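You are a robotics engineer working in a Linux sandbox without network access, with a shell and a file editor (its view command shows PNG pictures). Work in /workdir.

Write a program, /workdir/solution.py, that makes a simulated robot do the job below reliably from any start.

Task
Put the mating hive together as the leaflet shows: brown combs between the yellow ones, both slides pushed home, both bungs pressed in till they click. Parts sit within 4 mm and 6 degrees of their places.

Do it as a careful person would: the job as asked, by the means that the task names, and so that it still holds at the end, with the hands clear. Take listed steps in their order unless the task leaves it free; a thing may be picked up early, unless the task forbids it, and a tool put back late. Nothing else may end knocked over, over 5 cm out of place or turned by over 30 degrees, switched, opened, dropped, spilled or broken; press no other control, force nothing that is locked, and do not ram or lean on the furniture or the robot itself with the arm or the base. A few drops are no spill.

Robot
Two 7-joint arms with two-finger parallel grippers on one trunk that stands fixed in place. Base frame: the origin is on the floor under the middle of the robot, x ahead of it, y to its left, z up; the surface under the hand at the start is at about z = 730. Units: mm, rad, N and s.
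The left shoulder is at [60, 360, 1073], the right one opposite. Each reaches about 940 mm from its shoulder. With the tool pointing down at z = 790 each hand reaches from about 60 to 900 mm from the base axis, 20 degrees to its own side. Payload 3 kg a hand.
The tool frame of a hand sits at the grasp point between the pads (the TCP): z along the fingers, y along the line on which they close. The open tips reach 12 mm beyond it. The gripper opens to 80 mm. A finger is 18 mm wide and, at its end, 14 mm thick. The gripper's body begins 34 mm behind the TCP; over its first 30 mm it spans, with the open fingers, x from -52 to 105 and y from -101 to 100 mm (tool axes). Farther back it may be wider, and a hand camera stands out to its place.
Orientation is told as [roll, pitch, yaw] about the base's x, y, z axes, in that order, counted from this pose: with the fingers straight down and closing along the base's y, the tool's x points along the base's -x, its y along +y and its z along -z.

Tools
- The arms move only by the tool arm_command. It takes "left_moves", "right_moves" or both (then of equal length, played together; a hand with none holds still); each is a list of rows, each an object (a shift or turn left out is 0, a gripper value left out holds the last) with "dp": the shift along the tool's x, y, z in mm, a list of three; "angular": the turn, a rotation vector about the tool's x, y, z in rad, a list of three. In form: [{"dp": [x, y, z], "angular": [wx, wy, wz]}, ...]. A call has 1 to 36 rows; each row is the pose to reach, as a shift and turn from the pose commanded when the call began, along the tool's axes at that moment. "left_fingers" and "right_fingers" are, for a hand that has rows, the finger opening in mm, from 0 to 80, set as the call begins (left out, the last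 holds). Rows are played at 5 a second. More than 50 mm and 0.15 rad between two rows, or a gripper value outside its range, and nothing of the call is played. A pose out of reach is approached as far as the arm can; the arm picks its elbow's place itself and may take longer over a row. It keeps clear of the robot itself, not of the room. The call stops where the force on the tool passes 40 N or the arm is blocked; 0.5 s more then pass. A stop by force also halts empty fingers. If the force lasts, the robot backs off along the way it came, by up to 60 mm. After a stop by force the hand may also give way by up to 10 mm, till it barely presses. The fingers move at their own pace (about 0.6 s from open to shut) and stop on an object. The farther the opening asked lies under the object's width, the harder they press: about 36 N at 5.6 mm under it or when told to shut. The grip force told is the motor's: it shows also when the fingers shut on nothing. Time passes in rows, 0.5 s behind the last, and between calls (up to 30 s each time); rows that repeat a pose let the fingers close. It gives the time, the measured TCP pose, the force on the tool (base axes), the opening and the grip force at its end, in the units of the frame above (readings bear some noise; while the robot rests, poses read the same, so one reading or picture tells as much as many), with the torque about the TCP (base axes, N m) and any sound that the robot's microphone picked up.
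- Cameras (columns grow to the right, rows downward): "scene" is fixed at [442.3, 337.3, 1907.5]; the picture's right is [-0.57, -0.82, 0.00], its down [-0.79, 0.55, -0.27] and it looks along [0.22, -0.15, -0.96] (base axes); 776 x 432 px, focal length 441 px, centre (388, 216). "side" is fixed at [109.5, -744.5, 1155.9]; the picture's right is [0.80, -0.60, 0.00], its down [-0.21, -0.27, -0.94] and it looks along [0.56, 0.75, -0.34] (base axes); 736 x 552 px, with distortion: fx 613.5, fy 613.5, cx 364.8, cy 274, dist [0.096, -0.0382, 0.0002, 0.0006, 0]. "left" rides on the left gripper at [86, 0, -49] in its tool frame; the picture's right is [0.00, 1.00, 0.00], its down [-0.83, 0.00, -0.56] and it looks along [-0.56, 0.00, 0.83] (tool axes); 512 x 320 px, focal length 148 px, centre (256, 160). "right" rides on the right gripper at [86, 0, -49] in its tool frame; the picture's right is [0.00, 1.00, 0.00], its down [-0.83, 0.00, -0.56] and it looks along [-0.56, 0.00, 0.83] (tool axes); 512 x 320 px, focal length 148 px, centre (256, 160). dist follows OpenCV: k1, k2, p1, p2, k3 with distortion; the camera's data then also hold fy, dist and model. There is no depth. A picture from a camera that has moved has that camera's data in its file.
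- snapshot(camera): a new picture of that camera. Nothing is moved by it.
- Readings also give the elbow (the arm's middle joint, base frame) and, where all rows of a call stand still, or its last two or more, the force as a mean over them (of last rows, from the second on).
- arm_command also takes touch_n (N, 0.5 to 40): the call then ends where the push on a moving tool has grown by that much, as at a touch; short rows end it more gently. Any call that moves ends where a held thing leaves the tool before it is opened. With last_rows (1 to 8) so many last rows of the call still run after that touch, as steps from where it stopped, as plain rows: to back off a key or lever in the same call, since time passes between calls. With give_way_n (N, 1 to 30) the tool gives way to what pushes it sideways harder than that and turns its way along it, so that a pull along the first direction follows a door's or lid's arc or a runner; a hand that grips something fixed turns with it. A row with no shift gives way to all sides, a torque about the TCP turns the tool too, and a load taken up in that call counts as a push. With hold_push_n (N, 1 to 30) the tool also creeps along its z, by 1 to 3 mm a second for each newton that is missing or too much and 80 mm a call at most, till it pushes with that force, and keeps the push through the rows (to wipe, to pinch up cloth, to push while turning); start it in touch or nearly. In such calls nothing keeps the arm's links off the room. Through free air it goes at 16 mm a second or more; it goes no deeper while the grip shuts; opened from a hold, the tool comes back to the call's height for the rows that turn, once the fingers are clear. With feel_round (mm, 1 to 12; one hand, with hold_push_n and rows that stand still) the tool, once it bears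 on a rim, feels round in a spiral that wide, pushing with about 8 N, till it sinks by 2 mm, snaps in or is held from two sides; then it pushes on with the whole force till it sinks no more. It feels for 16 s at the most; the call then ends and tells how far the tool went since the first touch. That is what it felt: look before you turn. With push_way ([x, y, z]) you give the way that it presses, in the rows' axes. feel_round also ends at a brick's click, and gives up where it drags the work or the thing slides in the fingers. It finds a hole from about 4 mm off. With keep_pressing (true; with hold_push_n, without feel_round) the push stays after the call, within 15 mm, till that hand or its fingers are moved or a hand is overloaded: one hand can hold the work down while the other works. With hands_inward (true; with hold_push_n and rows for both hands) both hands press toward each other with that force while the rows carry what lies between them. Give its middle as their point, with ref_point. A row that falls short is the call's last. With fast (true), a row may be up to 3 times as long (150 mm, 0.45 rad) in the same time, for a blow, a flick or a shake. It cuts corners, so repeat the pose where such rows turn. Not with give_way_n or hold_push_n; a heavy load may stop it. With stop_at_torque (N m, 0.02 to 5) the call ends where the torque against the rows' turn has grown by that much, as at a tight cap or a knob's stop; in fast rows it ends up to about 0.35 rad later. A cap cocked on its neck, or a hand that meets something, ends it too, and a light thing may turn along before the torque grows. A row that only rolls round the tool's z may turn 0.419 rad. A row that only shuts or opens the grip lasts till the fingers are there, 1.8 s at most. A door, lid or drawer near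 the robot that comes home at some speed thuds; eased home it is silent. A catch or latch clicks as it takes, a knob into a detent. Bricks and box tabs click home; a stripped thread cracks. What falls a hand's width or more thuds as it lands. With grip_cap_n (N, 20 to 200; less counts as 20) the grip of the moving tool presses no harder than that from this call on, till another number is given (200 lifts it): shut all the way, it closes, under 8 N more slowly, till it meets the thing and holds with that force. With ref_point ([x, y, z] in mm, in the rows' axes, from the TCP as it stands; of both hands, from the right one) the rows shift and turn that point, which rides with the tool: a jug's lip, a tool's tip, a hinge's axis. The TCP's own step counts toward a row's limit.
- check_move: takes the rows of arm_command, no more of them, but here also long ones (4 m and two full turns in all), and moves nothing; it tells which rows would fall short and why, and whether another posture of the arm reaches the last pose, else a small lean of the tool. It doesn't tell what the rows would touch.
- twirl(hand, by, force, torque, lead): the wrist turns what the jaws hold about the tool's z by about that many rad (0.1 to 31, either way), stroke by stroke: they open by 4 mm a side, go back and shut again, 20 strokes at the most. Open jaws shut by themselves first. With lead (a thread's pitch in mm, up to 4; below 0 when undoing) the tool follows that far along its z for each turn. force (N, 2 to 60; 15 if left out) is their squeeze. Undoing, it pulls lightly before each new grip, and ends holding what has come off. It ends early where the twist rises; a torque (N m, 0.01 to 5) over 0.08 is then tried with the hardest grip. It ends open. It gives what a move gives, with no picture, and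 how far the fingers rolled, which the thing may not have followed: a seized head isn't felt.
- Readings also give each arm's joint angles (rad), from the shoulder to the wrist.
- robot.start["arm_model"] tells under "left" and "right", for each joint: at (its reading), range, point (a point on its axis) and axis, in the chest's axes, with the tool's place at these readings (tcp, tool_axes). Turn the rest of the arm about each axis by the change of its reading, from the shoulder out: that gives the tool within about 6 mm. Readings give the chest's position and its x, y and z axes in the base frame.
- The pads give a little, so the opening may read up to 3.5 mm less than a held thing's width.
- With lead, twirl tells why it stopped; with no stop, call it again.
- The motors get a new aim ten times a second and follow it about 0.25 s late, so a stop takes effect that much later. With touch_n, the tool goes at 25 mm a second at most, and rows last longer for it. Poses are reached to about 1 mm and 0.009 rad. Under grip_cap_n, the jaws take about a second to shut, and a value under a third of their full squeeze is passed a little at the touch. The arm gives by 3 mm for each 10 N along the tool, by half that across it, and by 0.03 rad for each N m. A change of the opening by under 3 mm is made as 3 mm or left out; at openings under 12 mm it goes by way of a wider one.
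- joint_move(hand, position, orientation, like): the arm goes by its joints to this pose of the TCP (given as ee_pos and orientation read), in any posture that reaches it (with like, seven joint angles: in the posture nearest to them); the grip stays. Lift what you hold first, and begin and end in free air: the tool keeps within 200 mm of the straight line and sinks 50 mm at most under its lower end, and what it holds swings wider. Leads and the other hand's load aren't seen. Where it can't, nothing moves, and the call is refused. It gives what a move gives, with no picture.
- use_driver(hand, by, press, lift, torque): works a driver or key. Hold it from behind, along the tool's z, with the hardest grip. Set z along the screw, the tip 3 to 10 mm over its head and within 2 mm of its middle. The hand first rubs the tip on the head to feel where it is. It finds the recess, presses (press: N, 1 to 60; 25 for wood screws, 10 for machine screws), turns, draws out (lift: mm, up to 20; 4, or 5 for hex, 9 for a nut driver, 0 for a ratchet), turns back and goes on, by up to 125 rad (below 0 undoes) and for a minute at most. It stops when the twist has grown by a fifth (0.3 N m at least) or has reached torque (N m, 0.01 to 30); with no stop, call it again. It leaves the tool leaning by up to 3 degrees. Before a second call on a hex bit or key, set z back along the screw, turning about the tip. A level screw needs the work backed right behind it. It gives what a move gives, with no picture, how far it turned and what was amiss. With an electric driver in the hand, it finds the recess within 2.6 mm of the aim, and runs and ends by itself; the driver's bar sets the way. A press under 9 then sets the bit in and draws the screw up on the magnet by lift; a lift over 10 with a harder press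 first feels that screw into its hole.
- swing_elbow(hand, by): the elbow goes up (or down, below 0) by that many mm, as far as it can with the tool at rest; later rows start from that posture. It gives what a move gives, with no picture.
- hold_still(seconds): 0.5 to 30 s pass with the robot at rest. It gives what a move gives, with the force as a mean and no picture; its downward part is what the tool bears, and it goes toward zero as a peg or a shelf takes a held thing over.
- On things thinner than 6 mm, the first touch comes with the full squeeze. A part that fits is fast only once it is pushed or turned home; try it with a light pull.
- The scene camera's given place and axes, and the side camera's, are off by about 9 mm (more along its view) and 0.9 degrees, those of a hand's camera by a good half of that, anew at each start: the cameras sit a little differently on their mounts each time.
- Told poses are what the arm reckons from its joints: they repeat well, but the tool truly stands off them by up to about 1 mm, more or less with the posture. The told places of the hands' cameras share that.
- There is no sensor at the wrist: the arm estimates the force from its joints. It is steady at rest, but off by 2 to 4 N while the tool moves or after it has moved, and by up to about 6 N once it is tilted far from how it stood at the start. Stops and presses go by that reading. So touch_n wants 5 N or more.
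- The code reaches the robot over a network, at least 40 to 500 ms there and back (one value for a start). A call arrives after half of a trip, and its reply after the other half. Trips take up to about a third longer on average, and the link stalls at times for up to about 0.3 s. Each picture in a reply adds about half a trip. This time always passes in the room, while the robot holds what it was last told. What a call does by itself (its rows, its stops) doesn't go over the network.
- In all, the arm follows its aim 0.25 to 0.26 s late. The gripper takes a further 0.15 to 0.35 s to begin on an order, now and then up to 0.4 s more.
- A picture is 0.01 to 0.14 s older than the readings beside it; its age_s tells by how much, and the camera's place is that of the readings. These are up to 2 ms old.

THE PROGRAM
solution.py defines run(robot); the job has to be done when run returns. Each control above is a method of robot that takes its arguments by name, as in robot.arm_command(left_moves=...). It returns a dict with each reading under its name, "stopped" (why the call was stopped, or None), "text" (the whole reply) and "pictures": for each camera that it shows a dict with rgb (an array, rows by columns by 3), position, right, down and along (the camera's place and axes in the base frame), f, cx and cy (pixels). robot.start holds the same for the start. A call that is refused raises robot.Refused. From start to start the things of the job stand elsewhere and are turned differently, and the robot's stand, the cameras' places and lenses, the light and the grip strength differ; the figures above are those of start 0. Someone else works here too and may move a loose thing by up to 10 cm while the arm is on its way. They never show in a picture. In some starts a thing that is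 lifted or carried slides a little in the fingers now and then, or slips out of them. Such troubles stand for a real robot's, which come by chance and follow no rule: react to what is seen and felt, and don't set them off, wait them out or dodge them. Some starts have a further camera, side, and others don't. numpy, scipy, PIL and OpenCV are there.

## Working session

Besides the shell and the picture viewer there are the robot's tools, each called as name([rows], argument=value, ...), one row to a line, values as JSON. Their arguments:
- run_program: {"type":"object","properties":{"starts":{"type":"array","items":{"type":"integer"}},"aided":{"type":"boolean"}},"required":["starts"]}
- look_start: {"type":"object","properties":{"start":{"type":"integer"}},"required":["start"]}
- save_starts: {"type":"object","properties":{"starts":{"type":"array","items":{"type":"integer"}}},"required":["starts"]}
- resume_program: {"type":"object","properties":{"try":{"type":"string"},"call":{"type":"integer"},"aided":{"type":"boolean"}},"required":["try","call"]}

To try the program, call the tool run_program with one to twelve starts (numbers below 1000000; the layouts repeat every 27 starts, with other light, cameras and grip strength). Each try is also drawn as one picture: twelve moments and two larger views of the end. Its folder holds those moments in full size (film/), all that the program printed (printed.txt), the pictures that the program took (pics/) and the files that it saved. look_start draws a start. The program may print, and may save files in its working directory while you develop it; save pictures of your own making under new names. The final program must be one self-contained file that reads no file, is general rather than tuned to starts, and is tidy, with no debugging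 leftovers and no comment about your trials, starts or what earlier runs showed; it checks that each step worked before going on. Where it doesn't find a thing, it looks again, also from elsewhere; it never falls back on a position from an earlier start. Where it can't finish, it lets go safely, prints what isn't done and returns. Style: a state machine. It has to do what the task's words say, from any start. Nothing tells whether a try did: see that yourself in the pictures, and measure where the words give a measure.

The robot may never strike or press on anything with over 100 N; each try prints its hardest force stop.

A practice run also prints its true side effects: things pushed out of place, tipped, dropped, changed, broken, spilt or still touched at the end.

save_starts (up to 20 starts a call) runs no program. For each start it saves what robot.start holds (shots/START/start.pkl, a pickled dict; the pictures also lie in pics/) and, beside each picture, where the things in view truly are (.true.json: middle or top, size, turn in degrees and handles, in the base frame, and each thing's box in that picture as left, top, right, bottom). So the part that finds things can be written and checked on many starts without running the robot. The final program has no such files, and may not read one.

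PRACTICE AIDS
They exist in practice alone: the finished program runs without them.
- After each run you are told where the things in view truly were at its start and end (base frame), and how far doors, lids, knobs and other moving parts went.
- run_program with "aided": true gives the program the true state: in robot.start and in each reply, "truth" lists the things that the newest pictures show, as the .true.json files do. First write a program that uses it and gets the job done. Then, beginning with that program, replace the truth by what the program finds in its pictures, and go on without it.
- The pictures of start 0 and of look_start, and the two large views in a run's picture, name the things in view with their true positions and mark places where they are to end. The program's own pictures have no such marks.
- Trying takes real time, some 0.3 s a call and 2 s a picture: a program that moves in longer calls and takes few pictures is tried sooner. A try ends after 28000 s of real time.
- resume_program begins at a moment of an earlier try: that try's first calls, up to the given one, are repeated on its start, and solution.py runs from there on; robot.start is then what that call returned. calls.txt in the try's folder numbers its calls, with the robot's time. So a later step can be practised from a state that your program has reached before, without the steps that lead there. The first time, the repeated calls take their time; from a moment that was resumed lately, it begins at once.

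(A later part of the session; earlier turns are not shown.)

```bash
cd /workdir && ls && wc -l src/*.py && cat src/a_geom.py src/b_model.py
```

```text
__pycache__
dev
mk
mk2
pics
runs
shots
solution.py
src
src_bak_0
src_bak_1
src_bak_2
start0
tools
v
   207 src/a_geom.py
    93 src/b_model.py
   203 src/c_fit.py
   233 src/d_find.py
   140 src/d_hunt.py
   174 src/e_arm.py
   568 src/f_plan.py
   168 src/g_bench.py
   452 src/h_job.py
     4 src/z_run.py
  2242 total
"""Assembles the mating hive in the order of its leaflet.

Every part has a small polyhedral model.  The parts are found by colour in the
cameras' pictures, measured by fitting the models' edges, gripped in a way that
is both within reach and clear of the neighbours, guided in under the eyes of
both hand cameras, and measured again where they sit.  Units: mm, N, degrees.
"""
import itertools
from collections import Counter, namedtuple
from dataclasses import dataclass, replace
from enum import Enum, auto
from functools import cached_property, lru_cache, partial

import cv2
import numpy as np
from scipy.ndimage import gaussian_filter
from scipy.sparse import csr_matrix
from scipy.sparse.csgraph import dijkstra
from scipy.spatial import ConvexHull
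from scipy.spatial.transform import Rotation

HANDS = ("left", "right")
TABLE = 730.0
UP = np.array([0.0, 0.0, 1.0])


# ------------------------------------------------------------------ geometry

def shift(x=0.0, y=0.0, z=0.0):
    T = np.eye(4)
    T[:3, 3] = x, y, z
    return T


def turn(axis, degrees):
    T = np.eye(4)
    i, j = {"x": (1, 2), "y": (2, 0), "z": (0, 1)}[axis]
    T[i, i] = T[j, j] = np.cos(np.radians(degrees))
    T[j, i] = np.sin(np.radians(degrees))
    T[i, j] = -T[j, i]
    return T


def frame(position, axes):
    T = shift(*position)
    T[:3, :3] = Rotation.from_matrix(axes).as_matrix()
    return T


def twist(step):
    """The pose for a shift step[:3] and a rotation vector step[3:] (rad)."""
    T = shift(*step[:3])
    T[:3, :3] = Rotation.from_rotvec(step[3:]).as_matrix()
    return T


def untwist(T):
    return np.r_[T[:3, 3], Rotation.from_matrix(T[:3, :3]).as_rotvec()]


def inverse(T):
    return np.linalg.inv(T)


def apply(T, points):
    return np.asarray(points, float) @ T[:3, :3].T + T[:3, 3]


def unit(v):
    v = np.asarray(v, float)
    return v / np.maximum(np.linalg.norm(v, axis=-1, keepdims=True), 1e-9)


def on_table(x, y, yaw):
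    return shift(x, y, TABLE) @ turn("z", yaw)


def yaw_of(T):
    return np.degrees(np.arctan2(T[1, 0], T[0, 0]))


def lean_of(T):
    return np.degrees(np.arccos(np.clip(T[2, 2], -1, 1)))


def stands_on_bench(T):
    return lean_of(T) < 5 and abs(T[2, 3] - TABLE) < 2.5


def wrap(degrees):
    return (degrees + 180) % 360 - 180


def apart(A, B):
    """Distance and angle between two poses."""
    cosine = (np.trace(A[:3, :3].T @ B[:3, :3]) - 1) / 2
    return np.linalg.norm(A[:3, 3] - B[:3, 3]), np.degrees(np.arccos(np.clip(cosine, -1, 1)))


def between(A, B, share):
    """The pose that share of the way from A to B."""
    turned = A @ twist(np.r_[0, 0, 0, untwist(inverse(A) @ B)[3:] * share])
    return frame(A[:3, 3] + (B[:3, 3] - A[:3, 3]) * share, turned[:3, :3])


def box(colour, x, y, z):
    return colour, np.array(list(itertools.product(x, y, z)), float)


def prism(colour, axis, span, outline):
    """A convex outline drawn out along one axis."""
    return colour, np.array([np.insert(np.array(p, float), axis, s) for s in span for p in outline])


def disc(colour, x, y, radius, z, sides=20):
    a = np.arange(sides) * 2 * np.pi / sides
    return prism(colour, 2, z, np.c_[x + radius * np.cos(a), y + radius * np.sin(a)])


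def mirrored(axis, *solids):
    flip = np.where(np.arange(3) == axis, -1, 1)
    return list(solids) + [(colour, corners * flip) for colour, corners in solids]


class Shape:
    """A union of convex solids, each of one colour, with points along its edges and on its faces."""

    def __init__(self, solids, spacing=3.0):
        self.solids = [corners for _, corners in solids]
        self.corners = np.vstack(self.solids)
        self.low, self.high = self.corners.min(0), self.corners.max(0)
        self.middle, self.radius = (self.low + self.high) / 2, np.linalg.norm(self.high - self.low) / 2
        self.colours = np.array([COLOURS.index(colour) for colour, _ in solids])
        faces, edges, skin, first = [], [], [], 0
        for _, corners in solids:
            planes = []
            for plane in ConvexHull(corners).equations:
                if all(plane[:3] @ known[:3] < 0.99999 for known in planes):
                    planes.append(plane)
            planes = np.array(planes)
            touch = abs(corners @ planes[:, :3].T + planes[:, 3]) < 0.02
            for i, j in itertools.combinations(range(len(corners)), 2):
                shared = np.flatnonzero(touch[i] & touch[j])
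                if len(shared) >= 2:
                    count = max(1, int(np.linalg.norm(corners[i] - corners[j]) / spacing))
                    edges += [(first + i, first + j, (k + 0.5) / count, *planes[shared[:2], :3].ravel())
                              for k in range(count)]
            skin += [self._face_points(corners[touch[:, k]], planes, k, len(faces)) for k in range(len(planes))]
            faces.append(planes)
            first += len(corners)
        self.planes = np.vstack(faces)
        self.starts = np.cumsum([0] + [len(planes) for planes in faces[:-1]])
        self.owner = np.repeat(np.arange(len(faces)), [len(planes) for planes in faces])
        edges = np.array(edges)
        a, b = self.corners[edges[:, 0].astype(int)], self.corners[edges[:, 1].astype(int)]
        points = a + (b - a) * edges[:, 2:3]
        sides = edges[:, 3:].reshape(-1, 2, 3)
        bare = (self.distance(points + 0.3 * unit(sides.sum(1))) > 0.02)
        self.edge_source = edges[bare, :3]
        self.edge_points, self.edge_ways, self.edge_sides = points[bare], unit(b - a)[bare], sides[bare]
        self.edge_lots = (np.arange(bare.sum()) * 0.618034) % 1
        self.spacing = spacing
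        skin = np.vstack(skin)
        skin = skin[self.distance(skin[:, :3] + 0.5 * skin[:, 3:6]) > 0.1]
        self.skin, self.skin_normals = skin[:, :3], skin[:, 3:6]
        self.skin_colours = self.colours[skin[:, 6].astype(int)]
        self.shell = np.vstack([self.corners, self.edge_points[self.edge_lots < 0.4], self.skin[::3]])

    @staticmethod
    def _face_points(corners, planes, k, solid, pitch=7.0):
        normal, middle = planes[k, :3], corners.mean(0)
        u = unit(np.cross(normal, np.eye(3)[np.argmin(abs(normal))]))
        v = np.cross(normal, u)
        grid = []
        for way in (u, v):
            reach = (corners - middle) @ way
            count = max(1, round(np.ptp(reach) / pitch))
            grid.append(reach.min() + (np.arange(count) + 0.5) / count * np.ptp(reach))
        points = np.array([middle + a * u + b * v for a in grid[0] for b in grid[1]])
        points = points[(points @ planes[:, :3].T + planes[:, 3]).max(1) < 0.05]
        return np.c_[points, np.tile(np.r_[normal, solid], (len(points), 1))]

    def distance(self, points):
        """Signed distance of points from the shape; never more than the true one."""
        heights = points @ self.planes[:, :3].T + self.planes[:, 3]
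        return np.maximum.reduceat(heights, self.starts, axis=1).min(1)

    def cast(self, origin, ways):
        """For rays from one origin: the range to the first hit (inf for none) and the face hit."""
        ways = np.where(abs(ways) < 1e-9, 1e-9, ways)
        near, far = (self.low - origin) / ways, (self.high - origin) / ways
        leave = np.maximum(near, far).min(1)
        rays = np.flatnonzero((np.minimum(near, far).max(1) <= leave) & (leave > 0))
        reach, face = np.full(len(ways), np.inf), np.zeros(len(ways), int)
        if len(rays):
            slope = (ways[rays] @ self.planes[:, :3].T).astype(np.float32)
            slope[slope == 0] = 1e-9
            t = -(self.planes[:, :3] @ origin + self.planes[:, 3]).astype(np.float32) / slope
            entries = np.where(slope < 0, t, -np.inf)
            enter = np.maximum.reduceat(entries, self.starts, axis=1)
            leave = np.minimum.reduceat(np.where(slope > 0, t, np.inf), self.starts, axis=1)
            enter[(enter > leave) | (enter <= 0)] = np.inf
            solid = enter.argmin(1)
            reach[rays] = enter[np.arange(len(rays)), solid]
            face[rays] = np.where(self.owner == solid[:, None], entries, -np.inf).argmax(1)
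        return reach, face


# -------------------------------------------------------------------- models

# Each paint against the bench, in logarithms: brightness, red less green, blue less green; then their spreads.
PAINTS = {"table": ((-0.03, -0.02, -0.03), (0.32, 0.07, 0.10)), "blue": ((0.30, -0.59, 0.50), (0.50, 0.10, 0.10)),
          "red": ((-0.05, 0.42, 0.14), (0.40, 0.16, 0.12)), "green": ((-0.15, -0.62, 0.00), (0.40, 0.20, 0.13)),
          "white": ((0.70, -0.34, 0.31), (0.35, 0.07, 0.08)), "wood": ((0.60, -0.16, -0.02), (0.22, 0.07, 0.09)),
          "brown": ((-0.20, 0.02, 0.03), (0.50, 0.08, 0.14)), "cork": ((0.15, -0.04, -0.03), (0.20, 0.06, 0.08)),
          "pine": ((0.40, -0.07, 0.00), (0.25, 0.04, 0.07)), "dark": ((-1.00, 0.00, -0.15), (0.50, 0.20, 0.25)),
          "wax": ((-0.45, 0.11, -0.08), (0.45, 0.055, 0.22)), "yellow": ((0.00, -0.14, -0.62), (0.60, 0.08, 0.25))}
COLOURS = list(PAINTS) + ["metal", "any", "robot"]
ROBOT = COLOURS.index("robot")
TO_PAINT = np.array([[1 / 3, 1, 0], [1 / 3, -1, -1], [1 / 3, 0, 1]])
TINTS = np.array([mean for mean, _ in PAINTS.values()] + [[np.nan] * 3] * 3) @ np.linalg.inv(TO_PAINT)
TINTS[[COLOURS.index("brown"), COLOURS.index("cork")]] = np.nan  # Brighter or darker than what is round them, by the light.

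# The body's x runs from the entrance to the feeder; the floor slide goes in from its -y side.
NOTCHES = [-103.5 + 35 * k for k in range(5)]
FRAMES = ("comb", "foundation")
PARTS = ("floor", "gate", "grid", "feeder", *FRAMES, "crown", "bung", "roof")
GROOVE = 61.5
HOLES = (-80.0, 80.0)
RACK_SLOTS = [shift(x, 0, 18) for x in (-80, -40, 0, 40, 80)]
BLOCK_SLOTS = [shift(x, 0, 6) for x in (-25, 25)]


def make_shapes():
    teeth = [(-122, NOTCHES[0] - 9.2)] + [(x + 9.2, x + 25.8) for x in NOTCHES[:-1]] + [(NOTCHES[-1] + 9.2, 54)]
    pegs = [(-97.5, -89.3), (89.3, 97.5)] + [(x + 9.3, x + 30.7) for x in (-80, -40, 0, 40)]
    solids = {
        "body": [box("wood", (-136, 136), (-69, 69), (0, 8)), box("wood", (-171.5, -136), (-49.7, 49.7), (0, 16.5)),
                 box("any", (-122, 122), (-55, 55), (13, 17)), box("dark", (-100, 100), (-69.03, -68), (8, 12.8)),
                 box("dark", (-136.03, -135), (-23, 23), (16.5, 30))]
        + mirrored(0, box("blue", (122, 136), (-69, 69), (8, 125)))
        + mirrored(1, box("blue", (-122, 122), (55, 69), (8, 111)), box("blue", (-122, 122), (62, 69), (111, 125)),
                   box("metal", (-145, -142), (25, 36), (16.5, 69.5)), box("metal", (-142, -136), (31, 36), (16.5, 69.5)),
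                   box("wood", (GROOVE - 6, GROOVE - 3), (49, 55), (17, 110)),
                   box("wood", (GROOVE + 3, GROOVE + 6), (49, 55), (17, 110)),
                   *[box("metal", x, (55.6, 62), (111, 117)) for x in teeth]),
        "floor": [prism("white", 2, (0, 3.5), [(-98.4, 0), (98.4, 0), (98.4, 121.5), (92, 127.5), (-92, 127.5), (-98.4, 121.5)]),
                  box("wood", (-105.5, 105.5), (-7.3, 0), (0.6, 15)), box("wood", (-11.3, 11.3), (-30.7, -7.3), (0.6, 19.3))],
        "gate": [box("red", (-2, 2), (-29.8, 29.8), (0, 74)), box("red", (-23.6, -2), (-7.6, 7.6), (57, 74))],
        "grid": [box("green", (-1.9, 1.9), (-54, 54), (0, 104))],
        "feeder": [box("white", (-21.1, 21.1), (-4, 4), (80, 98.4)), box("any", (-20, 20), (-48, 48), (0, 3))]
        + mirrored(0, box("white", (21.1, 23.1), (-49.1, 49.1), (1.5, 98.4)))
        + mirrored(1, prism("white", 2, (1.5, 98.4), [(-23.1, 49.1), (23.1, 49.1), (21.1, 51.1), (-21.1, 51.1)])),
        "comb": [box("brown", (-8, 8), (-61, 61), (82, 92)), box("brown", (-7.4, 7.4), (-50, 50), (0, 82))],
        "foundation": [box("wood", (-8, 8), (-61, 61), (82, 92)), box("wood", (-7.4, 7.4), (-50, 50), (0, 82))],
        "crown": [box("wood", (-136.3, 136.3), (-69, 69), (1, 7)), box("wood", (-27, 27), (-7.3, 7.3), (7, 26)),
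                  box("any", (-110, 110), (-45, 45), (0, 1))] + [disc("dark", x, 0, 13, (2, 7.03)) for x in HOLES],
        "bung": [disc("cork", 0, 0, 16.8, (7.7, 22.4)), disc("cork", 0, 0, 11.5, (0, 7.7))],
        "roof": [box("wood", (-152, 152), (-8.8, 8.8), (66, 89.3)),
                 prism("blue", 0, (-146, 146), [(-78, 0), (78, 0), (78, 34), (0, 66.5), (-78, 34)])]
        + mirrored(1, prism("red", 0, (-153, 153), [(0, 72), (88.7, 34), (88.7, 30.4), (0, 68.4)])),
        "block": [box("pine", (-44.8, 44.8), (-64.4, 64.4), (1.2, 6)), box("pine", (-22.2, 22.2), (-64.4, 64.4), (6, 25.7)),
                  box("any", (-35, 35), (-55, 55), (0, 1.2))] + mirrored(0, box("pine", (27.8, 44.8), (-64.4, 64.4), (6, 25.7))),
        "rack": [box("pine", (-99.6, 99.6), (-69, 69), (1.8, 6)), box("any", (-90, 90), (-60, 60), (0, 1.8))]
        + mirrored(1, box("pine", (-99.6, 99.6), (55.3, 69), (6, 100)), box("pine", (-99.6, 99.6), (63, 69), (100, 106.5)),
                   *[box("pine", x, (55.6, 62), (100, 106)) for x in pegs]),
        "leaflet": [prism("white", 0, (-210, 210), [(0, 2), (125.5, 271), (128, 270), (2.5, 1)])],
    }
    return {kind: Shape(parts) for kind, parts in solids.items()}


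SHAPES = make_shapes()
FINGER = Shape([prism("robot", 0, (-9.5, 9.5), [(0, 12), (13, 12), (0, -9), (15, -9)]),
                prism("robot", 0, (-11, 11), [(3, -9), (15, -9), (12, -34), (28, -34)])], 4)
PALM = Shape([prism("robot", 1, (-102, 102), [(-20, -34), (20, -34), (31, -75), (-31, -75), (31, -100), (-31, -100)])], 6)
WRIST = Shape([disc("robot", 0, 0, 50, (-290, -95), 10), box("robot", (-52, -20), (-20, 20), (-95, -45)),
               prism("robot", 1, (-16, 16), [(97, -41), (75, -55), (108, -63), (90, -79)]),
               prism("robot", 1, (-7, 7), [(78, -60), (88, -77), (25, -92), (25, -106)])], 8)
TOOL_DOWN = turn("y", 180)
CAMERA = frame([86, 0, -49], np.array([[0, 1, 0], [-0.828, 0, -0.561], [-0.561, 0, 0.828]]).T)


def hand_bodies(tool, opening, whole=True):
    """The shapes of a hand with their poses; its own camera has no view of the wrist."""
    fingers = [(FINGER, tool @ turn("z", side) @ shift(0, opening / 2, 0)) for side in (0, 180)]
    return fingers + [(PALM, tool)] + [(WRIST, tool)] * whole


class Thing:
    """A part or a fixture.  Its pose is in the base frame, or in the tool frame of the hand that holds it."""

    def __init__(self, kind, pose, rests=False, host=None):
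        self.kind, self.shape, self.pose = kind, SHAPES[kind], pose
        self.rests, self.host, self.hand = rests, host, None
        self.match = self.weakest = self.seen = self.grain = self.paint = 0.0
        self.false_alarms, self.failed_grips = 0, []

    @property
    def middle(self):
        return apply(self.pose, self.shape.middle)
```

```bash
cd /workdir && cat src/e_arm.py
```

```text
# ---------------------------------------------------------------- the arms

SIDE = {"left": 1, "right": -1}
OTHER = {"left": "right", "right": "left"}
UPPER_ARM, FOREARM, WRIST_OFFSET, HAND_LENGTH = 326.6, 392.8, 88.0, 207.0
FULL_STRETCH = 713.0
TWIST_RANGE = (-195.0, 105.0)


class Trouble(Exception):
    """A step didn't go as planned."""


def tool_pose(x, y, z, yaw=0.0, tilt=0.0):
    """Fingers down, turned by yaw, and tilted away from the hand camera's side."""
    return shift(x, y, z) @ turn("z", yaw) @ turn("y", -tilt) @ TOOL_DOWN


class Posture:
    """How an arm with its elbow up reaches a tool pose."""

    def __init__(self, hand, tool):
        self.hand, self.tool = hand, tool
        self.shoulder = np.array([60.0, 360.0 * SIDE[hand], 1073.0])
        z = tool[:3, 2]
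        flange = tool[:3, 3] - HAND_LENGTH * z
        forearm = (flange - self.shoulder) * [1, 1, 0]
        for _ in range(5):
            link = forearm - (forearm @ z) * z
            self.link = link / (np.sqrt(link @ link) + 1e-9)
            self.wrist = flange - WRIST_OFFSET * self.link
            line = self.wrist - self.shoulder
            self.stretch, level = np.sqrt(line @ line), np.hypot(line[0], line[1])
            cosine = (FOREARM ** 2 + self.stretch ** 2 - UPPER_ARM ** 2) / (2 * FOREARM * self.stretch)
            slope = np.arctan2(line[2], level) - np.arccos(min(cosine, 1))
            outward = line * [1, 1, 0] / level
            forearm = outward * np.cos(slope - 0.212) + UP * np.sin(slope - 0.212)
        self.elbow = self.wrist - FOREARM * (outward * np.cos(slope) + UP * np.sin(slope))
        self.bend = np.degrees(np.arccos(np.clip(forearm @ z, -1, 1)))
        lift = outward * -np.sin(slope - 0.212) + UP * np.cos(slope - 0.212)
        self.roll = np.degrees(np.arccos(np.clip(-unit(z - (z @ forearm) * forearm) @ lift, -1, 1)))
        turned = np.degrees(np.arctan2(-self.link @ tool[:3, 1], -self.link @ tool[:3, 0])) * SIDE[hand]
        self.twist = (turned + 225) % 360 - 225

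    @property
    def feasible(self):
        return (330 < self.stretch < FULL_STRETCH and 8 < self.bend < 160 and self.roll < 95
                and TWIST_RANGE[0] < self.twist < TWIST_RANGE[1])

    @property
    def strain(self):
        """Zero for an easy posture, about one next to a limit."""
        excess = [(self.stretch - 680) / 30, (35 - self.bend) / 25, (self.roll - 45) / 40,
                  (self.twist - 80) / 30, (-170 - self.twist) / 30]
        return float((np.maximum(excess, 0) ** 2).sum())

    def balls(self):
        """Centres and radii of balls that cover the wrist and the forearm."""
        flange = self.wrist + WRIST_OFFSET * self.link
        centres = [flange + self.tool[:3, 2] * k for k in (-30, 30, 85)] + list(np.linspace(self.wrist, self.elbow, 6))
        return np.array(centres), np.array([58, 58, 56, 85, 80, 72, 72, 72, 80])

    def twisted(self, twist):
        return self.tool @ turn("z", (self.twist - twist) * SIDE[self.hand])


def within_reach(hand, tool):
    """The pose, drawn in toward the shoulder if it is too far out."""
    for _ in range(2):
        posture = Posture(hand, tool)
        excess = max(posture.stretch - FULL_STRETCH + 2, 0)
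        tool = shift(*(unit((posture.shoulder - posture.wrist) * [1, 1, 0]) * excess)) @ tool
    return tool


def sweep(hand, start, end, step=20.0):
    """Poses from start to end on a straight line, turning the way round that the wrist allows."""
    twists = Posture(hand, start).twist, Posture(hand, end).twist
    axis = np.cross(start[:3, 2], end[:3, 2])
    tip = unit(axis) * np.arctan2(np.linalg.norm(axis), start[:3, 2] @ end[:3, 2])
    count = int(max(apart(start, end)[0] / step, abs(twists[1] - twists[0]) * 4 / step,
                    np.degrees(np.linalg.norm(tip)) * 4 / step)) + 1
    poses = []
    for share in np.arange(1, count) / count:
        tool = twist(np.r_[0, 0, 0, tip * share]) @ start
        tool[:3, 3] = start[:3, 3] + (end[:3, 3] - start[:3, 3]) * share
        poses.append(Posture(hand, within_reach(hand, tool)).twisted(twists[0] + (twists[1] - twists[0]) * share))
    return poses + [end]


def paced(start, poses, pace, spin):
    """Rows along a path of poses: at most pace mm and spin degrees each, eased at both ends."""
    path = [start] + list(poses)
    marks = np.cumsum([0] + [max(d / pace, a / spin, 1e-6) for d, a in map(apart, path, path[1:])])
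    count = int(np.ceil(marks[-1] + min(marks[-1], 2.0)))
    speeds = np.minimum(np.minimum(np.arange(1, count + 1), np.arange(count, 0, -1)) / 3, 1)
    rows = []
    for mark in np.cumsum(speeds) / speeds.sum() * marks[-1]:
        k = min(max(np.searchsorted(marks, mark), 1), len(marks) - 1)
        rows.append(between(path[k - 1], path[k], (mark - marks[k - 1]) / (marks[k] - marks[k - 1])))
    return rows


class Arms:
    """The robot's controls in terms of poses in the base frame."""

    def __init__(self, robot):
        self.robot, self.reply = robot, robot.start
        self.mounts = {camera: np.eye(4) for camera in HANDS + ("scene",)}
        self.aims = {hand: self.tool(hand) for hand in HANDS}
        self.clicks = 0

    def tool(self, hand):
        axes = Rotation.from_euler("xyz", self.reply[hand + "_orientation"]).as_matrix()
        return frame(self.reply[hand + "_ee_pos"], axes) @ TOOL_DOWN

    def opening(self, hand):
        return self.reply[hand + "_opening"]

    def wound_up(self, hand):
        """Whether the shoulder's joints have crept far round against each other."""
        return max(abs(self.reply[hand + "_joint angles"][k]) for k in (0, 2)) > 1.3

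    def unwind(self, hand):
        swing, nod, swivel, *rest = self.reply[hand + "_joint angles"]
        like = [np.radians(wrap(np.degrees(swing + swivel))), nod * np.cos(swivel), 0.0, *rest]
        try:
            self.reply = self.robot.joint_move(hand=hand, position=list(self.reply[hand + "_ee_pos"]), like=like,
                                               orientation=list(self.reply[hand + "_orientation"]))
        except self.robot.Refused:
            return
        self.aims[hand] = self.tool(hand)

    def play(self, hand, rows, fingers=None, **options):
        """Plays rows of poses; gives the reason if the arm stopped on the way."""
        for first in range(0, len(rows), 36):
            batch = rows[first:first + 36]
            steps = [untwist(inverse(self.aims[hand]) @ row) for row in batch]
            order = {hand + "_moves": [{"dp": s[:3].tolist(), "angular": s[3:].tolist()} for s in steps]}
            if fingers is not None:
                order[hand + "_fingers"] = float(fingers)
            self.reply = self.robot.arm_command(**order, **options)
            self.clicks += any(line.startswith("heard") and ("snap" in line or "click" in line)
                               for line in self.reply["text"].splitlines())
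            miss = max(apart(self.tool(hand), batch[-1]))
            stopped = self.reply["stopped"] or ("out of reach" if "out of reach" in self.reply["text"] and miss > 6 else None)
            # Rows count from the commanded pose, round which the joints' friction scatters the measured one.
            self.aims[hand] = between(batch[-1], self.tool(hand), 1.0 if stopped or miss > 3 else 0.3)
            if stopped:
                return stopped
        return None

    def move(self, hand, *poses, pace=35.0, spin=6.0, **options):
        rows = paced(self.aims[hand], poses, pace, spin)
        return self.play(hand, rows + rows[-1:], **options)

    def travel(self, hand, *poses, **options):
        """A move through what should be free air."""
        stopped = self.move(hand, *poses, **options)
        if stopped:
            raise Trouble(f"the {hand} arm stopped: {stopped}")

    def fingers(self, hand, opening):
        """Sets the fingers, once more if a stop halted them; gives the opening reached."""
        for _ in range(3):
            if not self.play(hand, [self.aims[hand]] * 4, fingers=opening):
                break
        return self.opening(hand)

    def snapshot(self, camera):
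        picture = self.robot.snapshot(camera=camera)["pictures"][camera]
        return View(camera, picture, self.mounts, {hand: self.tool(hand) for hand in HANDS},
                    {hand: self.opening(hand) for hand in HANDS})
```

```bash
cd /workdir && cat src/h_job.py src/z_run.py
```

```text
# ---------------------------------------------------------- the state machine

# Poses of the left hand (x, y, z, yaw, tilt), mirrored for the right one: two rounds of the bench, and out of the way.
TOURS = ([(600, 300, 1080, 0, -15), (690, 170, 1060, -35, -5), (790, 300, 1050, 0, 3), (700, 400, 1050, -90, -15),
          (690, 500, 1060, 30, -8)],
         [(640, 110, 1040, 0, -12), (770, 130, 1050, -40, 12), (700, 280, 1040, 40, -10), (780, 430, 1050, 10, 5),
          (620, 450, 1040, -30, -18)])
PARKING = (490, 400, 1060, -50, 15)
PATIENCE = 8  # Setbacks in one step.
MOST_MOVES = 20  # Plans for one step.
TIME_LIMIT = 2400
NUDGES = np.array([(0, 0), (0, 0), (1, 0), (-1, 0), (0, 1), (0, -1), (1.5, 1.5), (-1.5, 1.5), (-1.5, -1.5), (1.5, -1.5)])
PLAY = {"floor": 2.0, "feeder": 1.5, "roof": 1.6}


def vantage(hand, x, y, z, yaw, tilt):
    return tool_pose(x, y * SIDE[hand], z, yaw * SIDE[hand], tilt)


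class State(Enum):
    SURVEY = auto()
    CHOOSE = auto()
    PLAN = auto()
    APPROACH = auto()
    GRIP = auto()
    DRAG = auto()
    PULL = auto()
    CARRY = auto()
    INSERT = auto()
    RELEASE = auto()
    PUSH = auto()
    CHECK = auto()
    REVIEW = auto()
    RECOVER = auto()
    SEARCH = auto()
    FINISH = auto()
    END = auto()


class Job:
    """Each state is a method of the same name that gives the next state."""

    def __init__(self, robot):
        self.arms, self.bench, self.steps = Arms(robot), Bench(), leaflet()
        self.step, self.move, self.origin, self.lost, self.likely = self.steps[0], None, None, None, []
        self.reviews, self.tours = ["crown", "roof", None], 0

    def run(self, state=State.SURVEY):
        while state is not State.END:
            try:
                state = getattr(self, state.name.lower())()
            except (Trouble, Lost, self.arms.robot.Refused) as setback:
                print(f"{self.step.name}: {setback}")
                self.step.setbacks += 1
                self.lost = getattr(setback, "thing", None)
                hopeless = self.step.setbacks > PATIENCE + 3 * bool(self.bench.held)
                state = State.END if state is State.FINISH else State.FINISH if hopeless else State.RECOVER

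    # Helpers

    def go(self, hand, end, opening, **options):
        """Takes a hand, with what it holds, to a pose by a clear route."""
        arms = self.arms
        load = self.bench.held if self.bench.held and self.bench.held.hand == hand else None
        if max(apart(arms.tool(hand), end)) < 1.5 and (load or abs(arms.opening(hand) - opening) < 3):
            return
        path = route(hand, arms.tool(hand), end, max(opening, arms.opening(hand)), self.bench.standing, load)
        if path is None:
            raise Trouble("no clear route")
        arms.travel(hand, *path, fingers=None if load else opening, **options)

    def park(self, hand):
        self.go(hand, vantage(hand, *PARKING), 80)
        if self.arms.wound_up(hand):
            self.arms.unwind(hand)

    def reach(self, hand, end, opening):
        """Takes an empty hand to its next work, with the other one out of the way."""
        self.park(OTHER[hand])
        for _ in range(3):
            if self.arms.wound_up(hand):
                self.park(hand)
            self.go(hand, end, opening)
            if not self.arms.wound_up(hand):
                break

    def rise(self, hand, height=HOVER):
        tool = self.arms.tool(hand)
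        self.arms.travel(hand, above(tool, 2), above(tool, 25), within_reach(hand, above(tool, height)), pace=15)

    def look(self):
        return [self.arms.snapshot(hand) for hand in HANDS]

    def tour(self):
        """Views of the whole bench from the free hands, from other places than the last time."""
        views, held = [], self.bench.held
        hands = without(HANDS, held and held.hand)
        for hand in hands:
            self.park(hand)
        if held:
            self.withdraw()
            self.go(held.hand, shift(z=40) @ vantage(held.hand, *PARKING), 0, pace=25, spin=5)
        for hand in hands:
            for spot in TOURS[self.tours % 2]:
                self.go(hand, vantage(hand, *spot), 80)
                views.append(self.arms.snapshot(hand))
            self.park(hand)
        self.tours += 1
        return views

    def circle(self, spot, height):
        """Views of one spot from all round it, from that height over it or as low as there is room."""
        hand, views = "left" if spot[1] > 0 else "right", []
        for twist_angle in (70, -10, -90, -170):
            turned = Posture(hand, tool_pose(max(spot[0], 560), *spot[1:])).twisted(twist_angle)
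            ends = (within_reach(hand, turned @ shift(z / 3, 0, -z)) for z in range(int(height), 400, 15))
            for end in itertools.islice((end for end in ends if hand_clear(hand, end, 80, self.bench.standing, 20)), 1):
                self.reach(hand, end, 80)
            views.append(self.arms.snapshot(hand))
        return views

    def hunt(self, thing, views, radius):
        """Searches these views for a part that may have fallen over, and looks from close by if they leave a doubt."""
        bench, last = self.bench, thing.pose
        if bench.find_fallen(thing, views, radius, self.likely) and thing.kind != "bung":
            return True
        if bench.find_fallen(thing, self.circle(thing.middle, 30 + 1.2 * thing.shape.radius), 50, self.likely):
            return True
        bench.hand_over(thing, last)
        return False

    def holding(self, offset):
        """The tool pose that has the held thing at that offset from its place."""
        return self.move.place.at(offset) @ inverse(self.move.thing.pose)

    def watch(self, margin=0.22):
        """Measures the thing in hand and its host in the same pictures; gives how far out of its place it is."""
        thing, hand, _, place, _ = self.move
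        views = self.look()
        self.bench.measure_held(thing, views, margin)
        if place.host:
            self.bench.measure(place.host, views, (5, 3, 2))
        return place.miss(self.arms.tool(hand) @ thing.pose)[0]

    def align(self, offset):
        for _ in range(3):
            self.arms.travel(self.move.hand, self.holding(offset), pace=5, touch_n=9)
            self.watch()
            if max(apart(self.arms.aims[self.move.hand], self.holding(offset))) < 0.8:
                break

    def thread(self, first, last, aside):
        """Takes the thing in hand past a catch, trying a little to each side if it snags."""
        thing, hand, _, place, _ = self.move
        level = thing.kind == "floor"  # Its thin edge is stroked down over the slot till it finds it.
        across, stroke = (np.array([UP, 0 * UP]), 2.5 * UP) if level else (np.eye(3)[:2], 0 * UP)
        marks = ((first + 4, 1), (0.8 * first + 0.2 * last, 1), (0.2 * first + 0.8 * last, -1), (last, 0))
        for nudge in NUDGES[:4 if level else None] @ across * PLAY.get(thing.kind, 1.0):
            offsets = [place.outward * out + stroke * share + aside + nudge for out, share in marks]
            self.align(offsets[0])
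            touched = self.arms.move(hand, *map(self.holding, offsets), pace=1.5, touch_n=8)
            if touched:
                self.check_grip()
                self.arms.travel(hand, shift(*place.host.pose[:3, :3] @ place.outward * 3) @ self.arms.tool(hand), pace=2)
            if self.watch(0.1 if touched else 0.22) < last + 2.5 and not touched:
                return
        raise Trouble("it doesn't go in")

    def check_grip(self):
        if self.arms.opening(self.move.hand) < self.move.grip.width / 2:
            raise Trouble("the fingers are empty")

    def withdraw(self):
        """Eases the thing in hand out of where it is."""
        thing, hand = self.move[:2]
        tool, way = self.arms.tool(hand), 22 * UP
        if thing.kind == "floor":
            slot = self.steps[0].places(self.bench.all("body")[0])[0]
            out, aside = slot.miss(tool @ thing.pose)
            if -5 < out < 134 and np.linalg.norm(aside) < 7:
                way = slot.host.pose[:3, :3] @ slot.outward * (136 - out)
        self.arms.travel(hand, shift(*way) @ tool, pace=5)

    def let_go(self, thing, opening, host=None):
        hand = thing.hand
        self.bench.hand_over(thing, self.arms.tool(hand) @ thing.pose, host=host)
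        self.arms.fingers(hand, opening)

    def next_step(self):
        return next((step for step in self.steps if not step.done), None)

    # States

    def survey(self):
        wanted, views = Counter(step.kind for step in self.steps) + Counter(["body"]), []
        for _ in range(3):
            views += self.tour()
            self.bench.things = identify(views[-20:])
            missing = wanted - Counter(thing.kind for thing in self.bench.things)
            if not missing:
                return State.CHOOSE
        print("Not found:", ", ".join(missing))
        return State.FINISH

    def choose(self):
        step = self.next_step()
        if self.reviews and self.reviews[0] == (step and step.kind):
            return State.REVIEW
        self.step = step or self.step
        return State.PLAN if step else State.FINISH

    def plan(self):
        step, things = self.step, self.bench.things
        step.plans += 1
        if step.setbacks > PATIENCE or step.plans > MOST_MOVES or self.arms.reply["clock"] > TIME_LIMIT:
            return State.FINISH
        parts = [step.thing] if step.thing else without(self.bench.all(step.kind), *(other.thing for other in self.steps))
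        body, places = self.bench.all("body")[0], step.places(self.bench.all(step.host)[0])
        planners = [Planner(part, things) for part in sorted(parts, key=lambda part: (bool(part.host), part.rests))]
        ideas = [lambda: step.entered() and step.pushes < 3 and planners[0].push(step.place()),
                 lambda: step.kind == "grid" and Stands(body, things).better(step, parts[0], 1.5),
                 *(partial(planner.direct if planner.thing.host else planner.find, places) for planner in planners),
                 lambda: step.entered() and planners[0].push(step.place()),
                 lambda: planners[0].thing.host and planners[0].find(places),
                 lambda: (step.entered() or not step.thing) and Stands(body, things).better(step, planners[0].thing),
                 lambda: planners[0].make_room(places)]
        self.move = next(filter(None, (idea() for idea in ideas)), None)
        if self.move is None and max(step.misses()) < 7:
            print(f"{step.name}: it may be a little off its place, but can't be reached to mend that")
            step.accept()
            return State.CHOOSE
        if self.move is None:
            step.setbacks += 2
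            raise Trouble("no way to do it")
        return {Transfer: State.APPROACH, Pull: State.PULL, Push: State.PUSH}[type(self.move)]

    def approach(self):
        thing, hand, grip, _, _ = self.move
        planned = thing.pose
        self.reach(hand, above(planned @ grip.pose, HOVER), grip.opening)
        self.bench.locate(thing, self.look())
        return State.PLAN if max(apart(planned, thing.pose)) > 5 else State.GRIP

    def grip(self):
        thing, hand, grip, place, track = self.move
        arms = self.arms
        arms.travel(hand, above(thing.pose @ grip.pose, 28), pace=15)
        self.bench.locate(thing, [arms.snapshot(hand)], (4, 2))
        tool = thing.pose @ grip.pose
        arms.move(hand, above(tool, 28), above(tool, 2), tool, pace=3, touch_n=9)
        if max(apart(arms.tool(hand), tool)) > 2.5 or abs(arms.fingers(hand, 0) - grip.width) > 4:
            thing.failed_grips.append((hand, grip))
            raise Trouble("the fingers didn't get hold of the part")
        if track:
            return State.DRAG
        self.origin = place if thing.host and thing.host.kind in ("body", "crown") else present_place(thing)
        self.bench.hand_over(thing, gripped(inverse(arms.tool(hand)) @ thing.pose, grip), hand)
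        return State.CARRY

    def drag(self):
        thing, hand, grip, _, track = self.move
        # Scraping over the bench would shake the floor slide out, so once that is in the body is lifted a little.
        lift, tools = shift(z=12 if self.steps[0].thing else 2), [pose @ grip.pose for pose in track]
        try:
            self.arms.travel(hand, lift @ self.arms.tool(hand), *(lift @ tool for tool in tools), pace=10, spin=2.5)
            self.arms.travel(hand, tools[-1], pace=3)
        finally:
            reached = self.arms.tool(hand) @ inverse(grip.pose)
            self.bench.relocate(thing, on_table(*reached[:2, 3], yaw_of(reached)))
        self.arms.fingers(hand, grip.opening)
        self.rise(hand)
        self.bench.measure(thing, self.look(), (10, 6, 3, 2))
        return State.PLAN

    def pull(self):
        thing, hand, press, way = self.move
        planned = thing.pose
        self.reach(hand, above(press, HOVER), 0)
        self.bench.measure(thing, self.look())
        if max(apart(planned, thing.pose)) > 5:
            return State.PLAN
        press = thing.pose @ inverse(planned) @ press
        self.arms.travel(hand, press, pace=12)
        if not self.arms.move(hand, shift(z=-12) @ press, pace=1.2, touch_n=7):
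            raise Lost(thing)
        start = self.arms.tool(hand)
        self.arms.move(hand, shift(*way) @ start, pace=6, hold_push_n=12, push_way=(start[:3, :3].T @ -UP).tolist())
        along = apply(inverse(thing.pose), press[:3, 3])[0]
        before = thing.pose
        for _ in range(8):
            thing.pose = towed(thing.pose, along, (self.arms.tool(hand) - start)[:3, 3] / 8)
        self.rise(hand)
        self.bench.measure(thing, self.look(), (12, 6, 3, 2), [between(before, thing.pose, share) for share in (0, 0.5)])
        return State.PLAN

    def carry(self):
        thing, hand, grip, place, _ = self.move
        self.withdraw()
        self.go(hand, self.holding(place.way[0]), grip.width, pace=25, spin=5)
        return State.INSERT

    def insert(self):
        thing, hand, grip, place, _ = self.move
        arms, end = self.arms, place.way[-1] @ place.outward
        out = self.watch(margin=0)
        if place.catches:
            before = place.outward * (place.catches[0][0] + 4)
            arms.travel(hand, *map(self.holding, [*place.way[:-1][:2], before]), pace=5, touch_n=9)
        for first, out in place.catches:
            # The roof has to pass the crown board, which may lie a little off the body, before it meets the body.
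            crown = thing.kind == "roof" and first > 15 and next(step for step in self.steps if step.kind == "crown")
            self.thread(first, out, crown.place().miss(crown.thing.pose)[1] if crown else 0)
        if out > end + 9:
            arms.travel(hand, self.holding(place.outward * (end + 6)), pace=5, touch_n=10)
        firm = thing.kind == "gate" and bool(place.host)
        arms.move(hand, self.holding(place.outward * (end or (-8 if firm else -1.5))), pace=1.2, touch_n=16 if firm else 7)
        self.check_grip()
        return State.RELEASE

    def release(self):
        thing, hand, grip, place, _ = self.move
        self.let_go(thing, letting_go(thing, grip, place), place.host)
        if not place.host:
            thing.pose, thing.rests = place.settled, place is not self.origin or stands_on_bench(place.pose)
        elif place.host.kind == self.step.host:
            self.step.thing, self.step.pushes = thing, 0
        self.rise(hand, 45)
        return State.PLAN if self.step.entered() else State.CHECK

    def push(self):
        thing, hand, poke = self.move
        step, arms, place = self.step, self.arms, self.step.place()

        def tool(out):
            return place.host.pose @ shift(*place.outward * out) @ poke

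        self.reach(hand, above(tool(max(step.misses()[0], 0) + 9), 45), 0)
        self.bench.locate(thing, self.look(), place=place)
        if step.seated():
            step.accept()
            return State.CHOOSE
        if not step.entered():
            raise Trouble("it isn't in its way in")
        start, clicks = tool(max(step.misses()[0], 0) + 9), arms.clicks
        step.pushes += 1
        arms.travel(hand, above(start, 45), above(start, 2), start, pace=5, touch_n=9)
        if thing.kind == "floor":
            arms.move(hand, tool(-3), pace=2, touch_n=12)
        else:
            for depth, pace in ((5, 2), (10, 2), (15, 2), (20, 2), (30, 1 + step.pushes * 2)):
                if arms.move(hand, tool(-depth), pace=pace) or arms.clicks > clicks:
                    break
            step.clicked |= arms.clicks > clicks
        arms.travel(hand, tool(9), above(tool(9), 45), pace=8, fingers=None)
        thing.pose = place.host.pose @ place.pose
        return State.CHECK

    def check(self):
        thing, step = self.move.thing, self.step
        if not (thing.host and thing.host.kind == step.host):
            self.bench.locate(thing, self.look(), (8, 5, 3, 2))
            return State.PLAN
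        views = self.look()
        self.bench.locate(thing, views, place=step.place())
        if not step.seated():
            self.rise(self.move.hand, 50)
            self.bench.locate(thing, views + self.look(), place=step.place())
        if not step.seated():
            raise Trouble("it isn't home")
        step.accept()
        return State.CHOOSE

    def review(self):
        """Looks over all that is done before it is covered, and at the end."""
        body = self.bench.all("body")[0]
        covered = {"crown": (), "roof": ("grid", "feeder", "comb", "foundation"),
                   None: ("grid", "feeder", "comb", "foundation", "crown", "bung")}[self.reviews.pop(0)]
        x, y, _ = apply(body.pose, [0, -25 - 20 * len(covered) / 4, 0])
        hand = "left" if y > 20 else "right"
        self.reach(hand, within_reach(hand, tool_pose(x, y, TABLE + 235, yaw_of(body.pose) + 90, 5)), 80)
        views = self.look()
        for step in self.steps:
            if step.done and step.kind not in covered:
                self.bench.locate(step.thing, views, place=step.place())
                if step.seated(0.7):
                    step.accept()
                else:
                    step.done, step.pushes = False, 0
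        return State.CHOOSE

    def recover(self):
        arms, held = self.arms, self.bench.held
        self.likely = []
        if held and arms.fingers(held.hand, 0) < self.move.grip.width / 2:
            self.let_go(held, 30)
            self.lost, self.likely = held, [self.origin, self.move.place]
        elif held and not self.lost and (self.step.setbacks % 2 == 0 or self.step.setbacks > PATIENCE):
            held.failed_grips.append((held.hand, self.move.grip))
            self.move = self.move._replace(place=self.origin)
        for hand in without(HANDS, self.bench.held and self.bench.held.hand):
            if arms.tool(hand)[2, 3] < TABLE + 230:
                if isinstance(self.move, Transfer) and 2 < arms.opening(hand) < self.move.grip.opening - 3:
                    arms.fingers(hand, min(arms.opening(hand) + 8, self.move.grip.opening))
                self.rise(hand)
        for hand in filter(arms.wound_up, HANDS):
            if self.bench.held and held.hand == hand and held.kind == "floor":
                self.withdraw()
            arms.move(hand, shift(z=max(TABLE + 300 - arms.tool(hand)[2, 3], 1)) @ arms.tool(hand), pace=15)
            if arms.tool(hand)[2, 3] > TABLE + 200:
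                arms.unwind(hand)
        if self.bench.held:
            return State.SEARCH if self.lost else State.CARRY
        return State.SEARCH if self.lost or self.step.setbacks % 2 == 0 else State.CHOOSE

    def search(self):
        """Looks for a lost thing from here, then from all round it; failing that, looks at everything again."""
        lost, bench, dropped = self.lost, self.bench, bool(self.likely)
        may_lie = lost and lost.kind in PARTS and not bench.held
        found = lost and not dropped and bench.find_again(lost, self.look(), 170, 0.5)
        if may_lie and not found:
            found = self.hunt(lost, self.circle(np.r_[lost.middle[:2], TABLE], 200 + lost.shape.radius), 200)
        if not found:
            views = self.tour()
            for thing in [thing for thing in bench.standing if not thing.host and thing is not lost]:
                try:
                    bench.measure(thing, nearest_views(views, thing, 5))
                except Lost:
                    bench.find_again(thing, views, 170, 0.4)
            if lost and not (self.hunt(lost, views, 450) if may_lie else bench.find_again(lost, views, 450, 0.4)):
                raise Lost(lost)
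        if dropped:
            self.step.claim(lost, bench.all(self.step.host)[0])
        for step in self.steps:
            step.done = step.done and step.seated(0.7)
        return State.CARRY if bench.held else State.CHOOSE

    def finish(self):
        for step in self.steps:
            if not step.done:
                print("Not done:", step.name)
        held = self.bench.held
        if held:
            hand, tool = held.hand, self.arms.tool(held.hand)
            lowest = apply(tool @ held.pose, held.shape.corners)[:, 2].min()
            self.arms.move(hand, shift(z=TABLE - lowest) @ tool, pace=4, touch_n=7)
            self.let_go(held, self.move.grip.opening)
            self.rise(hand)
        for hand in HANDS:
            self.park(hand)
        return State.END


def run(robot):
    Job(robot).run()
```

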